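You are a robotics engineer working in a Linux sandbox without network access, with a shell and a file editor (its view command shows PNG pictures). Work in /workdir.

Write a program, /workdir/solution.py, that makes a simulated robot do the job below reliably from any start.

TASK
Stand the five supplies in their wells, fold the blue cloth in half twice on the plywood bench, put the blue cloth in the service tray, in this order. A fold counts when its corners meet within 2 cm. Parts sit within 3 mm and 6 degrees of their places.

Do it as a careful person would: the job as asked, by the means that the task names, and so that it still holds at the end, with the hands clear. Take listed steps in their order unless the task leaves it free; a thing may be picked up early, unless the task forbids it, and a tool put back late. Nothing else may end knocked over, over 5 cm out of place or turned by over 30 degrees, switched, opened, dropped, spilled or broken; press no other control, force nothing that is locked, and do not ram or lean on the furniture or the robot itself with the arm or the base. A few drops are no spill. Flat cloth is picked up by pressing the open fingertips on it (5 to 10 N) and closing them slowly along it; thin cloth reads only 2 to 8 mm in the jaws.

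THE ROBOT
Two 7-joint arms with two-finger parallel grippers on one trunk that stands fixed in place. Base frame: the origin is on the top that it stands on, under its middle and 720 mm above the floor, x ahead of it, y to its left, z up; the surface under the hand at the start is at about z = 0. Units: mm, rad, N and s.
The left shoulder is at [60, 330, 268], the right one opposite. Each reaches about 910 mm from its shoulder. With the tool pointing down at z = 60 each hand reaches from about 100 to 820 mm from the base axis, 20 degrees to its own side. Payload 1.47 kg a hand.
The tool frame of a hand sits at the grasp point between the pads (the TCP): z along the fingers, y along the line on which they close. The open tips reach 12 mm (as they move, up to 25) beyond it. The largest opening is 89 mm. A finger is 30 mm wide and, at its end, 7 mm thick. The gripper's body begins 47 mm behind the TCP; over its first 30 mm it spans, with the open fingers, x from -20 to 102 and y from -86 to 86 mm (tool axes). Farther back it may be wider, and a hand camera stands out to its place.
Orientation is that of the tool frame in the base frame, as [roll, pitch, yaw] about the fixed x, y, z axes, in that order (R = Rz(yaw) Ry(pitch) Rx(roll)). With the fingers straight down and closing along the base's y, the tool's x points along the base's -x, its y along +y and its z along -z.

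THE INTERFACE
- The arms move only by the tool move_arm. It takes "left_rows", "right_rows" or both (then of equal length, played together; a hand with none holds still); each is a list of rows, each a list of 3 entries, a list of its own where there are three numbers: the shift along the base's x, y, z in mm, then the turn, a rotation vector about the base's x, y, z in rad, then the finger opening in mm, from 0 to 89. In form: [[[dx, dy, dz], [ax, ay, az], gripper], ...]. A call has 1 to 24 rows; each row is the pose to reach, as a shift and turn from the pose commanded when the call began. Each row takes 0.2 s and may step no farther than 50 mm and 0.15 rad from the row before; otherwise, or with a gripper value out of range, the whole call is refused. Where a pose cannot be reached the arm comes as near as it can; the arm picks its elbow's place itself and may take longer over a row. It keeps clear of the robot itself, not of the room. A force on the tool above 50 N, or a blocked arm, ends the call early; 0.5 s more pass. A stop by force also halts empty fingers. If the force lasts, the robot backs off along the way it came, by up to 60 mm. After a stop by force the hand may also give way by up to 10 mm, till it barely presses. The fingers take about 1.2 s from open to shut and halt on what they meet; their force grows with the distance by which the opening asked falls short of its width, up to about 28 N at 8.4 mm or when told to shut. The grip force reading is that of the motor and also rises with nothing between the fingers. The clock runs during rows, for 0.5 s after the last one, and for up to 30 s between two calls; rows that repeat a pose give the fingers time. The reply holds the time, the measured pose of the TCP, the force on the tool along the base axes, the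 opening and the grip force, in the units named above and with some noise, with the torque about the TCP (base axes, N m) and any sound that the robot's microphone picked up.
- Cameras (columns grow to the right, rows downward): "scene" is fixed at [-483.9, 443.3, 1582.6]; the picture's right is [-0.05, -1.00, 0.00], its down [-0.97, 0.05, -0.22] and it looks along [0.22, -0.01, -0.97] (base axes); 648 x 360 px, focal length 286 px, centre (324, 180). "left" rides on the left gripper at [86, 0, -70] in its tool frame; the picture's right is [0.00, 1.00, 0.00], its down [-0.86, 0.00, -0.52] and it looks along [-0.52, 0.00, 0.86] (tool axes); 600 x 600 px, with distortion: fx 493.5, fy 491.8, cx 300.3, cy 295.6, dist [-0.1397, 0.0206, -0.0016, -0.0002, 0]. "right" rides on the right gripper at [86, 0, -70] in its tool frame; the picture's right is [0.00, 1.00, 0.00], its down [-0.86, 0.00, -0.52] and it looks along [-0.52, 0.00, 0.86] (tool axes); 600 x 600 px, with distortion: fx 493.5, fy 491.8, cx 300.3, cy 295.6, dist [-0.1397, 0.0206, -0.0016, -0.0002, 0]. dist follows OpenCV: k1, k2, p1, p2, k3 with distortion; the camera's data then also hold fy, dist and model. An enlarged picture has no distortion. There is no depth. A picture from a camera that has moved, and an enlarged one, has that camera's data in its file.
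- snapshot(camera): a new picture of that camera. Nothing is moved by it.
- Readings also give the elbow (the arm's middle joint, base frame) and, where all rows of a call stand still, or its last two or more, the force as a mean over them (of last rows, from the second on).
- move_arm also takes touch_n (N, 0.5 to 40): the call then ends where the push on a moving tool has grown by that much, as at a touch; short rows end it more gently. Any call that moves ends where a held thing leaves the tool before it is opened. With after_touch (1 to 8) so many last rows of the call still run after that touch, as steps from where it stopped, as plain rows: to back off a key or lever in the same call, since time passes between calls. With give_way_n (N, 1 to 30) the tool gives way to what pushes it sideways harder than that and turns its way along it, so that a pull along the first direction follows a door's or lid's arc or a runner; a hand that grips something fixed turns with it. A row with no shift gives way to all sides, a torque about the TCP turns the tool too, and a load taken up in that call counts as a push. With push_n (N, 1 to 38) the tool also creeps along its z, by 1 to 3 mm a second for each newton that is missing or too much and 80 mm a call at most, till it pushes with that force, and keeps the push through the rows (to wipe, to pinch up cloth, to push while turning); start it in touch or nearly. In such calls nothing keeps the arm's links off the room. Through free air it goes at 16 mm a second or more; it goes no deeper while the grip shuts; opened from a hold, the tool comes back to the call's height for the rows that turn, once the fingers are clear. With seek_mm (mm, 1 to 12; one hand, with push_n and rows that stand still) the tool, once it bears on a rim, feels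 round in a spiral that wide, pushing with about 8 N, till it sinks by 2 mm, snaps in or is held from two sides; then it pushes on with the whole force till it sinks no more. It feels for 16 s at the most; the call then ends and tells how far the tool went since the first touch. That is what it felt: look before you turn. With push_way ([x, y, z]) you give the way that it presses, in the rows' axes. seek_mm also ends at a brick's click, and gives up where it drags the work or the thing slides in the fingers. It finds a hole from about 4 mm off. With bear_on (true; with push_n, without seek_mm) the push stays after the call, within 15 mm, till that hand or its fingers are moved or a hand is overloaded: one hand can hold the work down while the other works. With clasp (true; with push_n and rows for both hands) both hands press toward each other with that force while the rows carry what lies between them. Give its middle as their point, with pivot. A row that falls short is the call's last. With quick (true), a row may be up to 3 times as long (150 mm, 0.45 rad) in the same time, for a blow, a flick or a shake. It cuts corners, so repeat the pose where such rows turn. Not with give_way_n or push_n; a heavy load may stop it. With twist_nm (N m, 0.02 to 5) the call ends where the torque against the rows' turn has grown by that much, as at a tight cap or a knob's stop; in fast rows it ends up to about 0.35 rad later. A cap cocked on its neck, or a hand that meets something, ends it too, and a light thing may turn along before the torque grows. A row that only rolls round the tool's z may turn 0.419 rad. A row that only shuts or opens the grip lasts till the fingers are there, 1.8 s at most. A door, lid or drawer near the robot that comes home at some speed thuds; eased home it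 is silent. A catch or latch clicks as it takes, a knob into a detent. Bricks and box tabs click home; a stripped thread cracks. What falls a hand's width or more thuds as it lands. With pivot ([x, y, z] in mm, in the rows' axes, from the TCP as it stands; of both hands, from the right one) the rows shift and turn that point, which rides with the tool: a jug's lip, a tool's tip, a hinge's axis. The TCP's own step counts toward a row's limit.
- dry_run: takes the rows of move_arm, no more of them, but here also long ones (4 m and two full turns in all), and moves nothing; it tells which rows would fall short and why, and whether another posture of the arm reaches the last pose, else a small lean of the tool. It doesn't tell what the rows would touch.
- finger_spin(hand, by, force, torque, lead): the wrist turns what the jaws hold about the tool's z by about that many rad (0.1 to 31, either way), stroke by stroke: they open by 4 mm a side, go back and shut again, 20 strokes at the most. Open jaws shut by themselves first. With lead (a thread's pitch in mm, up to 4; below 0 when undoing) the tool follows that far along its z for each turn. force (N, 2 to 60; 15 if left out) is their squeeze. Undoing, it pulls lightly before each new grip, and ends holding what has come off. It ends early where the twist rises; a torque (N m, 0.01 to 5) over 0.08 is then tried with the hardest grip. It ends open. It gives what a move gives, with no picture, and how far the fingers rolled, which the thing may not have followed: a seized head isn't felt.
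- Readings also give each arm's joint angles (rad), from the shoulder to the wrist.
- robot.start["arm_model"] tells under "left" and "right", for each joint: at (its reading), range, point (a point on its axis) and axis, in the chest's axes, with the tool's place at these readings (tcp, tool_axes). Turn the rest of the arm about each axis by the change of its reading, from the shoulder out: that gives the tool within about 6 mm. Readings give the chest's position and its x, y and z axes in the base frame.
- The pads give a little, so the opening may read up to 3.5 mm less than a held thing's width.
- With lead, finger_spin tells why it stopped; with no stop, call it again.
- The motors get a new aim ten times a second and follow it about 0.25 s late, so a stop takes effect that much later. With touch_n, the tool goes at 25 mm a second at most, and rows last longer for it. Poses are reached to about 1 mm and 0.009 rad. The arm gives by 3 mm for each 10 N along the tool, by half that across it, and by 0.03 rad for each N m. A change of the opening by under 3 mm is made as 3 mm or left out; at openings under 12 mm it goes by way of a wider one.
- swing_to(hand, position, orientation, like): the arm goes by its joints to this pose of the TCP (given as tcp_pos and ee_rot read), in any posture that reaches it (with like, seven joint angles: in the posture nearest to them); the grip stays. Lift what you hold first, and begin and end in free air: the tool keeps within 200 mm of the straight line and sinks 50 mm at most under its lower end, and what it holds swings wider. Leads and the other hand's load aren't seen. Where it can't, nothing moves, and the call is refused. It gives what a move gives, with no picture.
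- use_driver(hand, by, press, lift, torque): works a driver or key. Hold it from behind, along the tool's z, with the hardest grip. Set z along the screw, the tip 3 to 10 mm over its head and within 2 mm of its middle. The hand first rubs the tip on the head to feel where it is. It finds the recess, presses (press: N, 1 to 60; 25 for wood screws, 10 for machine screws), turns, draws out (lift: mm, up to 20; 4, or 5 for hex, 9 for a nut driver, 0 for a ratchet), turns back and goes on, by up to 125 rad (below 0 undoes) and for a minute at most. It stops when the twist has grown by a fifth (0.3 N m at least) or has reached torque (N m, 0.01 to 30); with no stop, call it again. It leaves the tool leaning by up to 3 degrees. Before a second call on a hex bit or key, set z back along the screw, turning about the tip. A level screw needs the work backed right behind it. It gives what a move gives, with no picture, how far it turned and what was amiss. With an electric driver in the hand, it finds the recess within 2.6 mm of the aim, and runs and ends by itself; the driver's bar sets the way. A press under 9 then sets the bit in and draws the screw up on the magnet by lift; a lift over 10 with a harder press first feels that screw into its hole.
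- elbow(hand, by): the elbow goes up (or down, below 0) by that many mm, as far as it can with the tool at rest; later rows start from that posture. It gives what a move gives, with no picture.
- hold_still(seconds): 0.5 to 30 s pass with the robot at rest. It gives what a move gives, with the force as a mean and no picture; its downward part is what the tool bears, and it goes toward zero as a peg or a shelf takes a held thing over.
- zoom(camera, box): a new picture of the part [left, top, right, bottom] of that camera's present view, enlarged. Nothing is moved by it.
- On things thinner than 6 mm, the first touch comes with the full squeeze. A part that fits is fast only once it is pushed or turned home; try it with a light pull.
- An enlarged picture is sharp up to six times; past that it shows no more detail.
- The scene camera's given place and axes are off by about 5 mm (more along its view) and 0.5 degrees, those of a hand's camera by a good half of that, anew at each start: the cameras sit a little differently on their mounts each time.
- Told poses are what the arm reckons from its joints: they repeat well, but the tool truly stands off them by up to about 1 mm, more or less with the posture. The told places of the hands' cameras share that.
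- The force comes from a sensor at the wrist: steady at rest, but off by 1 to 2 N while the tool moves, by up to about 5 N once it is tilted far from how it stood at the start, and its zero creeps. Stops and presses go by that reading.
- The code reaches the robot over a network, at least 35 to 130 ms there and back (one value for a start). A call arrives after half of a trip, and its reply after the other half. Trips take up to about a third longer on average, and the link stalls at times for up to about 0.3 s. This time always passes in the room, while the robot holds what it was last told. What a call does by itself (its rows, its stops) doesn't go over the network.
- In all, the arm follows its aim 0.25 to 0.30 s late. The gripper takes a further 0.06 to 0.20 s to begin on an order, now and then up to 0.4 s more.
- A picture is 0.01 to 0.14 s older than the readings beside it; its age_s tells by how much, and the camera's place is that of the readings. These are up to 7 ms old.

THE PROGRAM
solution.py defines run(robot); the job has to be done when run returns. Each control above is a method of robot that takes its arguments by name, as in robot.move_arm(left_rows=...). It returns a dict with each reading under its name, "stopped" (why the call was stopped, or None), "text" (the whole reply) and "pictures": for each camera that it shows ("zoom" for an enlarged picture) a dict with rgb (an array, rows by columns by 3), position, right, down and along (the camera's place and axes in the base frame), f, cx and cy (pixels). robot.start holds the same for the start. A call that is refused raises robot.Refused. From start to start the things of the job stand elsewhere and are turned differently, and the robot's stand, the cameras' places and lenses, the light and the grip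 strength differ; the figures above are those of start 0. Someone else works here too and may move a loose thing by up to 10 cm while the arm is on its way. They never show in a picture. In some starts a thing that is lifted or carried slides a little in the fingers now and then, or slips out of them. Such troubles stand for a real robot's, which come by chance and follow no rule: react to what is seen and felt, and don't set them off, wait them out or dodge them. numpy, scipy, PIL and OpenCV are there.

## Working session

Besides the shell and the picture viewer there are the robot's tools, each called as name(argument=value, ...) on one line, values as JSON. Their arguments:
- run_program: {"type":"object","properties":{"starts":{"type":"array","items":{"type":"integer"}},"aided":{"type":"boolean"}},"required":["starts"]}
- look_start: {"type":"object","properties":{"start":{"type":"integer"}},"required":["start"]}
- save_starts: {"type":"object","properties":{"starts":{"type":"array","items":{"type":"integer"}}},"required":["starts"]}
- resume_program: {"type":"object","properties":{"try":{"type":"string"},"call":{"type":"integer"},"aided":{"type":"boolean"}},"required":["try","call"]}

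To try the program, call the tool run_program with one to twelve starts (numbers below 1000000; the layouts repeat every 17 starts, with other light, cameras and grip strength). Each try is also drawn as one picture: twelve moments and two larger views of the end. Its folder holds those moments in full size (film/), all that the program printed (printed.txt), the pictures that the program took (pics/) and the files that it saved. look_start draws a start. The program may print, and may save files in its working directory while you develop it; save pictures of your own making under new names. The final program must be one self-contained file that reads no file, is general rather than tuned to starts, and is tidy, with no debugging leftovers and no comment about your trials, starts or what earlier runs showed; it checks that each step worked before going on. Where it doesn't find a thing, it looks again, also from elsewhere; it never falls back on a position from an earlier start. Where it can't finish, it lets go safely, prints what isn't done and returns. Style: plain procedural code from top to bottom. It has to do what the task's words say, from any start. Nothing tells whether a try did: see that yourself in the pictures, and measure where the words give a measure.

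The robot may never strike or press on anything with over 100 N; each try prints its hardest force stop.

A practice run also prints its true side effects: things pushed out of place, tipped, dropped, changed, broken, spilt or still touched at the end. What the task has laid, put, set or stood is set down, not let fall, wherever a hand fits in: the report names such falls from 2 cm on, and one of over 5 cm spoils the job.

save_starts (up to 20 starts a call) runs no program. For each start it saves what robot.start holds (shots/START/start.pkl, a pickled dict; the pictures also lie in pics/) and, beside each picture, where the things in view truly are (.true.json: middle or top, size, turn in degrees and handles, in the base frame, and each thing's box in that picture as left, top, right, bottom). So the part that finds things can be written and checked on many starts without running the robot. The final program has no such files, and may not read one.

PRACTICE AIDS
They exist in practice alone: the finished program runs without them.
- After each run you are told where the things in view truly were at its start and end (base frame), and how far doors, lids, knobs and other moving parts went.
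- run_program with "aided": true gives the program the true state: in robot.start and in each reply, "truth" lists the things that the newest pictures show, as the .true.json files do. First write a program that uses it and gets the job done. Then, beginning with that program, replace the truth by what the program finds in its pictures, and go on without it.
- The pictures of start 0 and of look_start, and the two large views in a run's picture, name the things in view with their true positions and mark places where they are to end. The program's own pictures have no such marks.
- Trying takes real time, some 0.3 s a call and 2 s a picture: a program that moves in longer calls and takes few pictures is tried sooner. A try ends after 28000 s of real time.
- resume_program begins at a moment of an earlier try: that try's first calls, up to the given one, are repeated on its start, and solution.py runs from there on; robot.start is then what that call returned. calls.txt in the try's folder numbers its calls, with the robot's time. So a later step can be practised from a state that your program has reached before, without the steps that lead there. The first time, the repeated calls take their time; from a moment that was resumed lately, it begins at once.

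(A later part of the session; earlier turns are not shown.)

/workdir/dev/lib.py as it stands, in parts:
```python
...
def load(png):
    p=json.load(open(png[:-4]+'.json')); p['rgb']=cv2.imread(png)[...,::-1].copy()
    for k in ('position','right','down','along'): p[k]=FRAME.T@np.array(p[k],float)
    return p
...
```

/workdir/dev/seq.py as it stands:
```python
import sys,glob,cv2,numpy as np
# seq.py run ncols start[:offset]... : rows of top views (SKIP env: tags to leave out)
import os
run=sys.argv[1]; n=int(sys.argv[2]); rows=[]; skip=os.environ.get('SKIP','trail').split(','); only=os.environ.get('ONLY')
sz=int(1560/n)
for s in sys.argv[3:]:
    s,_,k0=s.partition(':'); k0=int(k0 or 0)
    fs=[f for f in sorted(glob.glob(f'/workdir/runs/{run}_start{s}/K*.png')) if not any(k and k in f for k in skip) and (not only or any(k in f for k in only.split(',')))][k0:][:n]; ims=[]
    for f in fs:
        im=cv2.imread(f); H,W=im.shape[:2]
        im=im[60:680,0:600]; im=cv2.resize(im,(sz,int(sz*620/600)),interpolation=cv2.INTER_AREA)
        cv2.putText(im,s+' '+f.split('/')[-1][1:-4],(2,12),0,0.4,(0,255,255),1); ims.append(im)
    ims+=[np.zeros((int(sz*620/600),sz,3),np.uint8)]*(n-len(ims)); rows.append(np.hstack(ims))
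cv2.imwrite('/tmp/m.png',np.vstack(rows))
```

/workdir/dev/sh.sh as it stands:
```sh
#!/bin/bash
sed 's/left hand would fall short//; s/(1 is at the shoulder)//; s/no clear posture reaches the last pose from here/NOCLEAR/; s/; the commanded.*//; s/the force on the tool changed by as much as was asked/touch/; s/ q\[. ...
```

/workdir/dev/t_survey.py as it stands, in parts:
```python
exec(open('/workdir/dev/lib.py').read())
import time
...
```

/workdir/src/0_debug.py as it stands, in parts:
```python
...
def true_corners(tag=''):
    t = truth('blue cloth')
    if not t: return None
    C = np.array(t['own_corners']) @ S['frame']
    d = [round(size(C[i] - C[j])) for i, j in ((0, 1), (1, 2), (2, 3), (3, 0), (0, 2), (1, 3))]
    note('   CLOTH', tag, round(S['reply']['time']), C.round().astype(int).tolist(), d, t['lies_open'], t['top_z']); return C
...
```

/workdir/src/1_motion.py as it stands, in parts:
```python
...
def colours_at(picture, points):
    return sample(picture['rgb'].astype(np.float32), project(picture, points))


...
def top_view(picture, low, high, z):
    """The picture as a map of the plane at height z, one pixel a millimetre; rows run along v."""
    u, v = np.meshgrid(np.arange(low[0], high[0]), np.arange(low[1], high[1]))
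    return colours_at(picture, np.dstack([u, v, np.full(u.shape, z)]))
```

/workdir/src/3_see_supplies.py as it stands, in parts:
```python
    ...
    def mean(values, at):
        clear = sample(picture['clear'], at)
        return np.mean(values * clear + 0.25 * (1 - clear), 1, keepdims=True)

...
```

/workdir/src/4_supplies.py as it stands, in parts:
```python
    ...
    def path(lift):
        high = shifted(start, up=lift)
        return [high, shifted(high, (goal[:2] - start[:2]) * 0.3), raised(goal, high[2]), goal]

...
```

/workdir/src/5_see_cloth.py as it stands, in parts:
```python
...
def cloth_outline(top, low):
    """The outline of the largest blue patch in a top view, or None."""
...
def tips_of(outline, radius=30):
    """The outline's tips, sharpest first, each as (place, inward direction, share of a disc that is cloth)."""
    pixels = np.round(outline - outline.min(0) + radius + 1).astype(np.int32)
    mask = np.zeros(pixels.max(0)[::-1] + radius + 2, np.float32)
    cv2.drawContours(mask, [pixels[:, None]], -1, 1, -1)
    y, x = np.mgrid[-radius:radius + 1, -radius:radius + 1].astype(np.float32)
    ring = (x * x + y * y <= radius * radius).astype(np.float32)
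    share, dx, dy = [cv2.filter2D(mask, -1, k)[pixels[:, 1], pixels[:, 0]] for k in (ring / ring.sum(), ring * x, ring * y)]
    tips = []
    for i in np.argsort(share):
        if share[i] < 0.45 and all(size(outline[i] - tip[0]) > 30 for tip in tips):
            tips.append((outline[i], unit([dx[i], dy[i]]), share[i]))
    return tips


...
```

run_program(starts=[0,1,2,3,4,5,7,15], aided=true)

```text
start 0: the program ran to its end; ended at 308 s after 126 calls; force stops 0; side effects: none; picture: runs/037_start0/film.png
truly, at the start (base frame, mm): contact spray can middle [162.0, -55.0, 62.0], turned 104.0 degrees; flux bottle middle [249.0, 13.0, 47.0], turned -58.0 degrees; solder tube middle [131.0, 18.0, 47.0], turned -116.0 degrees; paste jar middle [175.0, 136.0, 36.0], turned -151.0 degrees; blue cloth middle [616.0, -557.0, 20.0], its own corners [[680.0, -662.0, 4.0], [686.0, -559.0, 2.0], [576.0, -476.0, 1.0], [577.0, -641.0, 5.0]], 24% lying open; plywood bench top [134.0, -219.0, 0.0], turned 135.0 degrees; service tray top [370.0, -153.0, 4.0], turned 135.0 degrees; service tray middle [346.0, -177.0, 15.0], turned 135.0 degrees; supplies mat middle [203.0, 25.0, 6.0], turned 136.0 degrees
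truly, at the end (base frame, mm): contact spray can middle [162.0, -55.0, 62.0], turned 104.0 degrees; flux bottle middle [249.0, 13.0, 47.0], turned -58.0 degrees; solder tube middle [131.0, 18.0, 47.0], turned -116.0 degrees; glue tube middle [242.0, 77.0, 42.0], turned 148.0 degrees; paste jar middle [175.0, 136.0, 36.0], turned -151.0 degrees; blue cloth middle [389.0, -215.0, 18.0], its own corners [[493.0, -302.0, 1.0], [484.0, -283.0, 1.0], [465.0, -118.0, 5.0], [477.0, -152.0, 5.0]], 30% lying open; plywood bench top [134.0, -219.0, 0.0], turned 135.0 degrees; service tray top [371.0, -153.0, 4.0], turned 135.0 degrees; service tray middle [347.0, -177.0, 15.0], turned 135.0 degrees; supplies mat middle [203.0, 25.0, 6.0], turned 136.0 degrees
flat 149

start 1: the program ran to its end; ended at 333 s after 148 calls; force stops 0; side effects: none; picture: runs/037_start1/film.png
truly, at the start (base frame, mm): contact spray can middle [99.0, 173.0, 62.0], turned 23.0 degrees; flux bottle middle [139.0, 110.0, 47.0], turned 151.0 degrees; glue tube middle [10.0, 170.0, 10.0], turned 43.0 degrees; paste jar middle [194.0, 144.0, 36.0], turned -33.0 degrees; blue cloth middle [483.0, -496.0, 21.0], its own corners [[532.0, -598.0, 8.0], [554.0, -506.0, 1.0], [461.0, -427.0, 1.0], [420.0, -587.0, 9.0]], 22% lying open; plywood bench top [64.0, -148.0, 0.0], turned 135.0 degrees; service tray top [300.0, -82.0, 4.0], turned 135.0 degrees; service tray middle [276.0, -106.0, 15.0], turned 135.0 degrees; supplies mat middle [134.0, 106.0, 6.0], turned 135.0 degrees
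truly, at the end (base frame, mm): contact spray can middle [99.0, 173.0, 62.0], turned 23.0 degrees; flux bottle middle [139.0, 110.0, 47.0], turned 151.0 degrees; solder tube middle [165.0, 4.0, 47.0], turned 27.0 degrees; glue tube middle [10.0, 170.0, 10.0], turned 43.0 degrees; paste jar middle [194.0, 144.0, 36.0], turned -33.0 degrees; blue cloth middle [307.0, -68.0, 15.0], its own corners [[277.0, -125.0, 5.0], [292.0, -152.0, 20.0], [303.0, -165.0, 5.0], [302.0, -167.0, 6.0]], 22% lying open; plywood bench top [64.0, -148.0, 0.0], turned 135.0 degrees; service tray top [300.0, -82.0, 4.0], turned 135.0 degrees; service tray middle [276.0, -106.0, 15.0], turned 135.0 degrees; supplies mat middle [134.0, 106.0, 6.0], turned 135.0 degrees
flat 215

start 2: the program ran to its end; ended at 293 s after 121 calls; force stops 0; side effects: screen cloth is still touched; picture: runs/037_start2/film.png
truly, at the start (base frame, mm): contact spray can middle [147.0, -28.0, 62.0], turned -109.0 degrees; flux bottle middle [65.0, 171.0, 16.0], turned 45.0 degrees; solder tube middle [249.0, 184.0, 12.0], turned -36.0 degrees; glue tube middle [120.0, 214.0, 10.0], turned 40.0 degrees; paste jar middle [124.0, 49.0, 36.0], turned 52.0 degrees; blue cloth middle [532.0, -486.0, 24.0], its own corners [[607.0, -559.0, 3.0], [600.0, -480.0, 1.0], [505.0, -403.0, 2.0], [486.0, -577.0, 1.0]], 19% lying open; plywood bench top [99.0, -184.0, 0.0], turned 135.0 degrees; service tray top [335.0, -117.0, 4.0], turned 135.0 degrees; service tray middle [311.0, -141.0, 15.0], turned 135.0 degrees; supplies mat middle [170.0, 71.0, 6.0], turned 135.0 degrees
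truly, at the end (base frame, mm): contact spray can middle [147.0, -28.0, 62.0], turned -109.0 degrees; flux bottle middle [65.0, 171.0, 16.0], turned 45.0 degrees; glue tube middle [120.0, 214.0, 10.0], turned 40.0 degrees; paste jar middle [124.0, 49.0, 36.0], turned 52.0 degrees; blue cloth middle [526.0, -477.0, 9.0], its own corners [[590.0, -719.0, 1.0], [591.0, -398.0, 8.0], [452.0, -298.0, 1.0], [593.0, -393.0, 1.0]], 26% lying open; plywood bench top [99.0, -184.0, 0.0], turned 135.0 degrees; service tray top [335.0, -117.0, 4.0], turned 135.0 degrees; service tray middle [311.0, -141.0, 15.0], turned 135.0 degrees; supplies mat middle [170.0, 71.0, 6.0], turned 135.0 degrees
late

start 3: the program ran to its end; ended at 248 s after 105 calls; force stops 0; side effects: screen cloth is still touched; picture: runs/037_start3/film.png
truly, at the start (base frame, mm): contact spray can middle [182.0, -20.0, 62.0], turned 41.0 degrees; flux bottle middle [325.0, 113.0, 16.0], turned 134.0 degrees; paste jar middle [181.0, 157.0, 36.0], turned 10.0 degrees; blue cloth middle [650.0, -525.0, 22.0], its own corners [[656.0, -648.0, 17.0], [724.0, -587.0, 17.0], [642.0, -451.0, 2.0], [537.0, -532.0, 1.0]], 21% lying open; plywood bench top [134.0, -219.0, 0.0], turned 135.0 degrees; service tray top [370.0, -153.0, 4.0], turned 135.0 degrees; service tray middle [346.0, -177.0, 15.0], turned 135.0 degrees; supplies mat middle [184.0, 44.0, 6.0], turned 134.0 degrees
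truly, at the end (base frame, mm): contact spray can middle [182.0, -20.0, 62.0], turned 41.0 degrees; blue cloth middle [617.0, -411.0, 4.0], its own corners [[848.0, -386.0, 1.0], [666.0, -577.0, 3.0], [439.0, -384.0, 8.0], [566.0, -203.0, 1.0]], 77% lying open; plywood bench top [134.0, -219.0, 0.0], turned 135.0 degrees; service tray top [370.0, -153.0, 4.0], turned 135.0 degrees; service tray middle [346.0, -177.0, 15.0], turned 135.0 degrees
late

start 4: the program ran to its end; ended at 264 s after 114 calls; force stops 0; side effects: screen cloth is still touched; picture: runs/037_start4/film.png
truly, at the start (base frame, mm): contact spray can middle [235.0, 30.0, 62.0], turned 41.0 degrees; flux bottle middle [128.0, -6.0, 47.0], turned 164.0 degrees; solder tube middle [314.0, 61.0, 47.0], turned -116.0 degrees; glue tube middle [131.0, -85.0, 10.0], turned 129.0 degrees; blue cloth middle [640.0, -556.0, 21.0], its own corners [[640.0, -674.0, 1.0], [713.0, -604.0, 1.0], [637.0, -485.0, 1.0], [590.0, -624.0, 6.0]], 21% lying open; plywood bench top [134.0, -219.0, 0.0], turned 135.0 degrees; service tray top [370.0, -153.0, 4.0], turned 135.0 degrees; service tray middle [346.0, -177.0, 15.0], turned 135.0 degrees; supplies mat middle [176.0, 69.0, 6.0], turned 131.0 degrees
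truly, at the end (base frame, mm): contact spray can middle [235.0, 30.0, 62.0], turned 41.0 degrees; flux bottle middle [128.0, -6.0, 47.0], turned 164.0 degrees; solder tube middle [314.0, 61.0, 47.0], turned -116.0 degrees; paste jar middle [188.0, 87.0, 36.0], turned 138.0 degrees; blue cloth middle [598.0, -221.0, -1.0], its own corners [[652.0, -103.0, -115.0], [713.0, -238.0, 15.0], [446.0, -385.0, 11.0], [643.0, -154.0, 1.0]], 37% lying open; plywood bench top [134.0, -219.0, 0.0], turned 135.0 degrees; service tray top [370.0, -153.0, 4.0], turned 135.0 degrees; service tray middle [346.0, -177.0, 15.0], turned 135.0 degrees
late

start 5: the program ran to its end; ended at 297 s after 125 calls; force stops 0; side effects: none; picture: runs/037_start5/film.png
truly, at the start (base frame, mm): contact spray can middle [87.0, -57.0, 19.0], turned 140.0 degrees; flux bottle middle [132.0, 176.0, 47.0], turned 153.0 degrees; paste jar middle [249.0, 142.0, 36.0], turned -78.0 degrees; blue cloth middle [589.0, -484.0, 22.0], its own corners [[658.0, -576.0, 10.0], [662.0, -492.0, 1.0], [576.0, -359.0, 2.0], [535.0, -576.0, 1.0]], 23% lying open; plywood bench top [99.0, -184.0, 0.0], turned 135.0 degrees; service tray top [335.0, -117.0, 4.0], turned 135.0 degrees; service tray middle [311.0, -141.0, 15.0], turned 135.0 degrees; supplies mat middle [183.0, 85.0, 6.0], turned 141.0 degrees
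truly, at the end (base frame, mm): contact spray can middle [87.0, -57.0, 19.0], turned 140.0 degrees; flux bottle middle [132.0, 176.0, 47.0], turned 153.0 degrees; solder tube middle [138.0, 104.0, 47.0], turned 10.0 degrees; glue tube middle [192.0, 38.0, 42.0], turned -47.0 degrees; paste jar middle [249.0, 142.0, 36.0], turned -78.0 degrees; blue cloth middle [364.0, -205.0, 19.0], its own corners [[454.0, -285.0, 3.0], [455.0, -295.0, 5.0], [387.0, -159.0, 8.0], [364.0, -82.0, 6.0]], 30% lying open; plywood bench top [99.0, -184.0, 0.0], turned 135.0 degrees; service tray top [335.0, -117.0, 4.0], turned 135.0 degrees; service tray middle [311.0, -141.0, 15.0], turned 135.0 degrees; supplies mat middle [183.0, 85.0, 6.0], turned 141.0 degrees
flat 147

start 7: the program ran to its end; ended at 263 s after 119 calls; force stops 0; side effects: screen cloth is still touched; picture: runs/037_start7/film.png
truly, at the start (base frame, mm): contact spray can middle [141.0, -39.0, 62.0], turned -34.0 degrees; flux bottle middle [105.0, 116.0, 47.0], turned -11.0 degrees; solder tube middle [122.0, 40.0, 47.0], turned 132.0 degrees; glue tube middle [243.0, 185.0, 10.0], turned -52.0 degrees; paste jar middle [233.0, 48.0, 36.0], turned 19.0 degrees; blue cloth middle [528.0, -497.0, 20.0], its own corners [[628.0, -580.0, 9.0], [605.0, -502.0, 1.0], [489.0, -401.0, 1.0], [509.0, -562.0, 26.0]], 24% lying open; plywood bench top [99.0, -184.0, 0.0], turned 135.0 degrees; service tray top [335.0, -117.0, 4.0], turned 135.0 degrees; service tray middle [311.0, -141.0, 15.0], turned 135.0 degrees; supplies mat middle [163.0, 76.0, 6.0], turned 132.0 degrees
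truly, at the end (base frame, mm): contact spray can middle [141.0, -39.0, 62.0], turned -34.0 degrees; flux bottle middle [105.0, 116.0, 47.0], turned -11.0 degrees; solder tube middle [122.0, 40.0, 47.0], turned 132.0 degrees; glue tube middle [243.0, 185.0, 10.0], turned -52.0 degrees; paste jar middle [233.0, 48.0, 36.0], turned 19.0 degrees; blue cloth middle [548.0, -238.0, 4.0], its own corners [[578.0, -124.0, 30.0], [672.0, -132.0, -66.0], [655.0, -273.0, 2.0], [415.0, -309.0, 7.0]], 56% lying open; plywood bench top [99.0, -184.0, 0.0], turned 135.0 degrees; service tray top [335.0, -117.0, 4.0], turned 135.0 degrees; service tray middle [311.0, -141.0, 15.0], turned 135.0 degrees; radio front middle [329.0, -350.0, -337.0], turned 135.0 degrees; speaker ring middle [240.0, -240.0, -343.0], turned 135.0 degrees
late

start 15: the program ran to its end; ended at 273 s after 117 calls; force stops 0; side effects: none; picture: runs/037_start15/film.png
truly, at the start (base frame, mm): contact spray can middle [216.0, 65.0, 62.0], turned -113.0 degrees; flux bottle middle [114.0, 159.0, 47.0], turned 14.0 degrees; solder tube middle [125.0, 67.0, 47.0], turned 105.0 degrees; glue tube middle [171.0, 123.0, 42.0], turned 141.0 degrees; paste jar middle [237.0, 149.0, 36.0], turned 62.0 degrees; blue cloth middle [558.0, -431.0, 22.0], its own corners [[617.0, -528.0, 10.0], [620.0, -424.0, 1.0], [548.0, -343.0, 1.0], [523.0, -533.0, 2.0]], 20% lying open; plywood bench top [134.0, -149.0, 0.0], turned 135.0 degrees; service tray top [371.0, -82.0, 4.0], turned 135.0 degrees; service tray middle [346.0, -106.0, 15.0], turned 135.0 degrees; supplies mat middle [197.0, 119.0, 6.0], turned 135.0 degrees
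truly, at the end (base frame, mm): contact spray can middle [216.0, 65.0, 62.0], turned -113.0 degrees; solder tube middle [125.0, 67.0, 47.0], turned 105.0 degrees; glue tube middle [171.0, 123.0, 42.0], turned 141.0 degrees; blue cloth middle [613.0, -459.0, 5.0], its own corners [[661.0, -682.0, 1.0], [758.0, -426.0, 3.0], [491.0, -242.0, 1.0], [738.0, -431.0, 1.0]], 42% lying open; plywood bench top [134.0, -149.0, 0.0], turned 135.0 degrees; service tray top [371.0, -82.0, 4.0], turned 135.0 degrees; supplies mat middle [197.0, 119.0, 6.0], turned 135.0 degrees; service tray middle [346.0, -106.0, 15.0], turned 135.0 degrees
late
```

```bash
cd /workdir; python3 dev/seq.py 037 8 0 1 2 3 4 5 7 15; for s in 0 1 2 3 4 5 7 15; do echo "== $s"; grep -E "span|pinched|>>|pick" runs/037_start$s/log.txt | grep -v "as much as" | bash dev/sh.sh 100 | sed "s/pinched //; s/'//g; s/, np.float32//; s/ *pick (.*) /pick /; s/^ *//" | tr '\n' ';'; echo; done
```

```text
== 0
{right: 3.0};{left: 2.3};span 391 435 1.9 3.0;pick 283;{right: 0.0};{right: 1.5};span 267 266 1.9 1.5;{left: 2.3, right: 2.3};{left: 3.0, right: 11.0};{left: 3.0, right: 10.3};{left: 3.4, right: 10.3};{right: 3.4};
== 1
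{right: 1.5};{left: 1.5};span 405 390 0.8 1.5;{right: 3.6};{left: 1.5};span 381 416 1.5 3.2;pick 287;{right: 2.0};span 268 273 1.5 2.0;{left: 2.4, right: 2.4};{left: 2.8, right: 4.3};{right: 4.8};>> right hand : row 3 (row 3: the arm would meet the other arm; short by 7.0 mm and 0.017 rad);
== 2
{right: 2.8};{left: 2.8};span 386 437 2.8 2.8;pick 284;{right: 0.5};{right: 1.2};{right: 0.0};{right: 4.4};{left: 2.8};span 370 435 2.8 3.9;pick 436;{right: 4.8};{right: 3.7};{right: 3.7};span 412 437 2.3 3.7;
== 3
{right: 4.5};{left: 2.5};span 392 436 2.0 3.9;pick 294;{right: 0.0};{right: 1.1};{right: 2.5};span 278 276 2.0 2.5;pick 304;{right: 3.6};{right: 6.4};{right: 3.1};span 281 289 2.0 3.1;pick 304;{right: 2.5};span 283 281 2.0 2.5;
== 4
{right: 4.0};{left: 2.7};span 365 435 1.7 3.6;pick 276;{right: 0.0};{right: 0.0};{right: 0.8};{right: 2.3};{left: 2.3};span 378 437 1.7 2.3;pick 290;{right: 0.0};{right: 1.3};span 274 259 1.7 0.8;>> stopped in row 7 (right hand): the held thing left the tool;
== 5
{right: 4.0};{left: 2.5};span 374 436 2.5 4.0;pick 298;{right: 0.8};{right: 2.1};span 280 277 2.5 2.1;{left: 2.5, right: 3.2};{left: 3.2, right: 2.5};{left: 3.2, right: 2.5};{left: 4.4, right: 10.1};{right: 9.7};
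== 7
{right: 2.4};{left: 2.4};span 382 436 2.4 2.4;pick 281;{right: 0.0};{right: 0.0};{right: 0.7};{right: 0.0};{right: 2.0};{left: 2.0};span 377 428 2.0 2.0;pick 295;{right: 2.0};>> stopped in row 7 (right hand): the held thing left the tool;span 274 314 2.0 0.7;
== 15
{right: 3.4};{left: 2.3};span 386 436 2.3 3.4;pick 293;{right: 0.0};>> stopped in row 1 (right hand): the held thing left the tool;{right: 0.0};{right: 1.1};{right: 3.0};{left: 1.9};span 372 437 1.5 2.7;pick 318;>> stopped in row 1 (right hand): the held thing left the tool;{right: 0.0};{right: 1.1};{right: 0.0};
```

View /tmp/m.png

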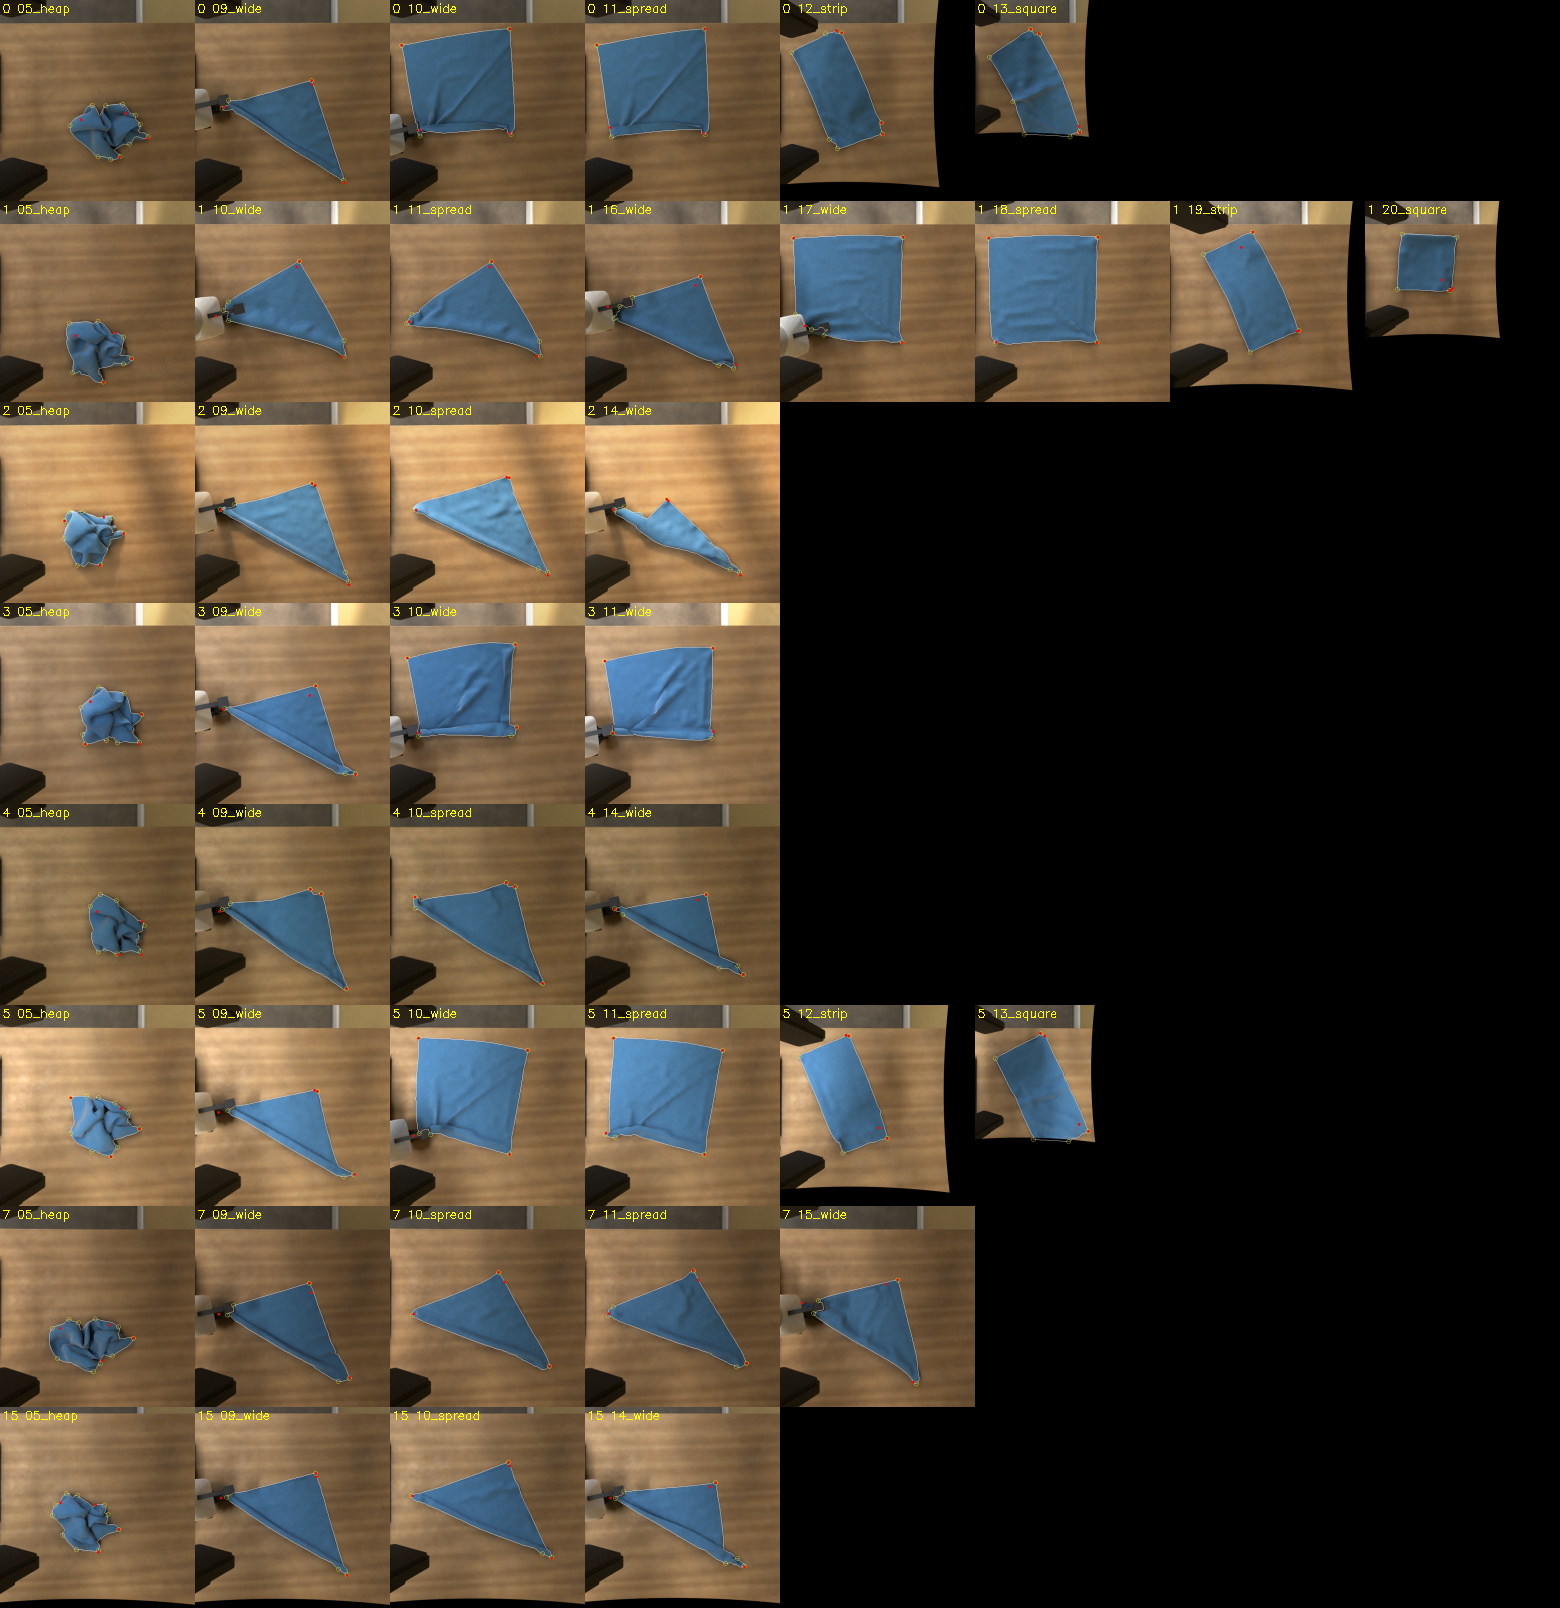

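```bash
cd /workdir && for s in 0 1 5; do echo "== $s"; grep -E "CLOTH" runs/037_start$s/log.txt | tail -7 | cut -c1-150; done; cat > dev/raw.py <<'E'
import sys,pickle,cv2,numpy as np
# raw.py cols size pkl... : raw pictures with true corners
sys.path.insert(0,'/workdir/dev'); from lib import *
cols,sz=int(sys.argv[1]),int(sys.argv[2]); ims=[]
for f in sys.argv[3:]:
    d=pickle.load(open(f,'rb')); p=d['picture']; C=[t for t in d['truth'] if t['name']=='blue cloth' and 'centre' in t]
    C=np.array(C[0]['own_corners'])@d['frame']; c=C.mean(0)[:2]; 
    low=np.round([d['tray'][0]-130,-400]); o=cloth_outline(top_view(p,low,(1100,500),2.),low)
    c=(o.min(0)+o.max(0))/2; h=int(np.ptp(o,axis=0).max()/2+20); k=sz/(2*h)
    u,v=np.meshgrid(c[0]-h+np.arange(sz)/k,c[1]+h-np.arange(sz)/k)
    im=np.ascontiguousarray(colours_at(p,np.dstack([u,v,np.full(u.shape,2.)]))[...,::-1]); im=np.clip(im*(200/np.percentile(im,97)),0,255).astype(np.uint8)
    for i,q in enumerate(C):
        x=(int((q[0]-c[0]+h)*k),int((c[1]+h-q[1])*k)); cv2.circle(im,x,2,(0,0,255),-1); cv2.putText(im,f'{i}',(x[0]+4,x[1]),0,0.35,(0,255,255),1)
    cv2.putText(im,f.split('runs/')[-1][:-4],(2,12),0,0.4,(0,255,255),1); ims.append(im)
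ims+=[np.zeros_like(ims[0])]*(-len(ims)%cols)
cv2.imwrite('/tmp/m.png',np.vstack([np.hstack(ims[i:i+cols]) for i in range(0,len(ims),cols)]))
E
python3 dev/raw.py 3 520 /workdir/runs/037_start0/K11*.pkl /workdir/runs/037_start1/K18*.pkl /workdir/runs/037_start5/K11*.pkl /workdir/runs/037_start0/K12*.pkl /workdir/runs/037_start1/K19*.pkl /workdir/runs/037_start5/K12*.pkl
```

```text
== 0
   CLOTH spread 149 [[865, 350, 1], [859, 29, 25], [571, 47, 5], [530, 301, 1]] [322, 289, 258, 338, 422, 428] 0.86 30.0
   CLOTH hang 177 [[928, 225, 31], [892, 231, 10], [640, 402, 32], [668, 433, 23]] [42, 306, 42, 333, 338, 303] 0.12 187.0
   CLOTH strip 191 [[810, 25, 1], [806, 59, 1], [668, 345, 1], [685, 339, 1]] [34, 318, 19, 337, 350, 304] 0.5 27.0
   CLOTH hang 267 [[816, 31, 1], [814, 50, 1], [667, 350, 1], [692, 337, 1]] [19, 334, 28, 330, 352, 311] 0.48 28.0
   CLOTH square 280 [[816, 31, 1], [814, 50, 1], [667, 350, 1], [692, 337, 1]] [19, 334, 28, 330, 352, 311] 0.48 28.0
   CLOTH hang 300 [[561, 143, 1], [541, 148, 1], [403, 103, 178], [433, 100, 179]] [21, 229, 31, 223, 241, 213] 0.28 216.0
   CLOTH tray 308 [[562, 135, 1], [542, 142, 1], [412, 245, 5], [445, 230, 5]] [21, 166, 36, 151, 186, 131] 0.3 50.0
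== 1
   CLOTH spread 215 [[436, 326, 1], [460, 4, 19], [769, 3, 3], [774, 328, 1]] [323, 310, 325, 337, 464, 451] 0.95 22.0
   CLOTH hang 240 [[631, 436, 21], [624, 409, 27], [878, 211, 18], [881, 212, 25]] [29, 322, 8, 336, 333, 324] 0.1 185.0
   CLOTH strip 254 [[650, 344, 1], [614, 297, 1], [786, 39, 5], [792, 40, 3]] [60, 310, 7, 336, 334, 313] 0.5 16.0
   CLOTH hang 294 [[656, 89, 24], [642, 61, 27], [653, 57, 23], [653, 59, 29]] [32, 12, 6, 31, 32, 11] 0.07 201.0
   CLOTH square 306 [[663, 170, 1], [629, 197, 16], [655, 165, 7], [658, 165, 5]] [45, 42, 3, 8, 11, 44] 0.25 21.0
   CLOTH hang 327 [[289, 101, 31], [309, 54, 58], [343, 63, 67], [339, 53, 64]] [57, 36, 11, 76, 75, 30] 0.11 213.0
   CLOTH tray 333 [[284, 107, 5], [314, 99, 20], [331, 98, 5], [332, 95, 6]] [34, 23, 2, 49, 48, 23] 0.22 36.0
== 5
   CLOTH spread 147 [[868, 301, 1], [812, -22, 1], [508, 45, 13], [532, 338, 1]] [327, 311, 295, 338, 441, 456] 0.89 22.0
   CLOTH hang 179 [[894, 221, 34], [865, 210, 19], [617, 426, 11], [633, 433, 13]] [35, 329, 17, 337, 346, 322] 0.14 181.0
   CLOTH strip 194 [[774, 28, 1], [750, 61, 3], [648, 346, 1], [655, 344, 3]] [40, 303, 8, 337, 342, 299] 0.49 24.0
   CLOTH hang 261 [[793, 51, 1], [764, 71, 4], [645, 352, 1], [658, 344, 4]] [36, 305, 16, 323, 336, 293] 0.49 26.0
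   CLOTH square 274 [[793, 51, 1], [764, 71, 4], [645, 352, 1], [658, 344, 4]] [36, 305, 16, 323, 336, 293] 0.49 26.0
   CLOTH hang 289 [[531, 118, 2], [540, 112, 5], [394, 136, 16], [342, 112, 162]] [11, 148, 157, 248, 139, 253] 0.34 201.0
   CLOTH tray 297 [[523, 120, 3], [530, 113, 5], [386, 161, 8], [315, 199, 6]] [10, 152, 80, 222, 143, 232] 0.3 55.0
```

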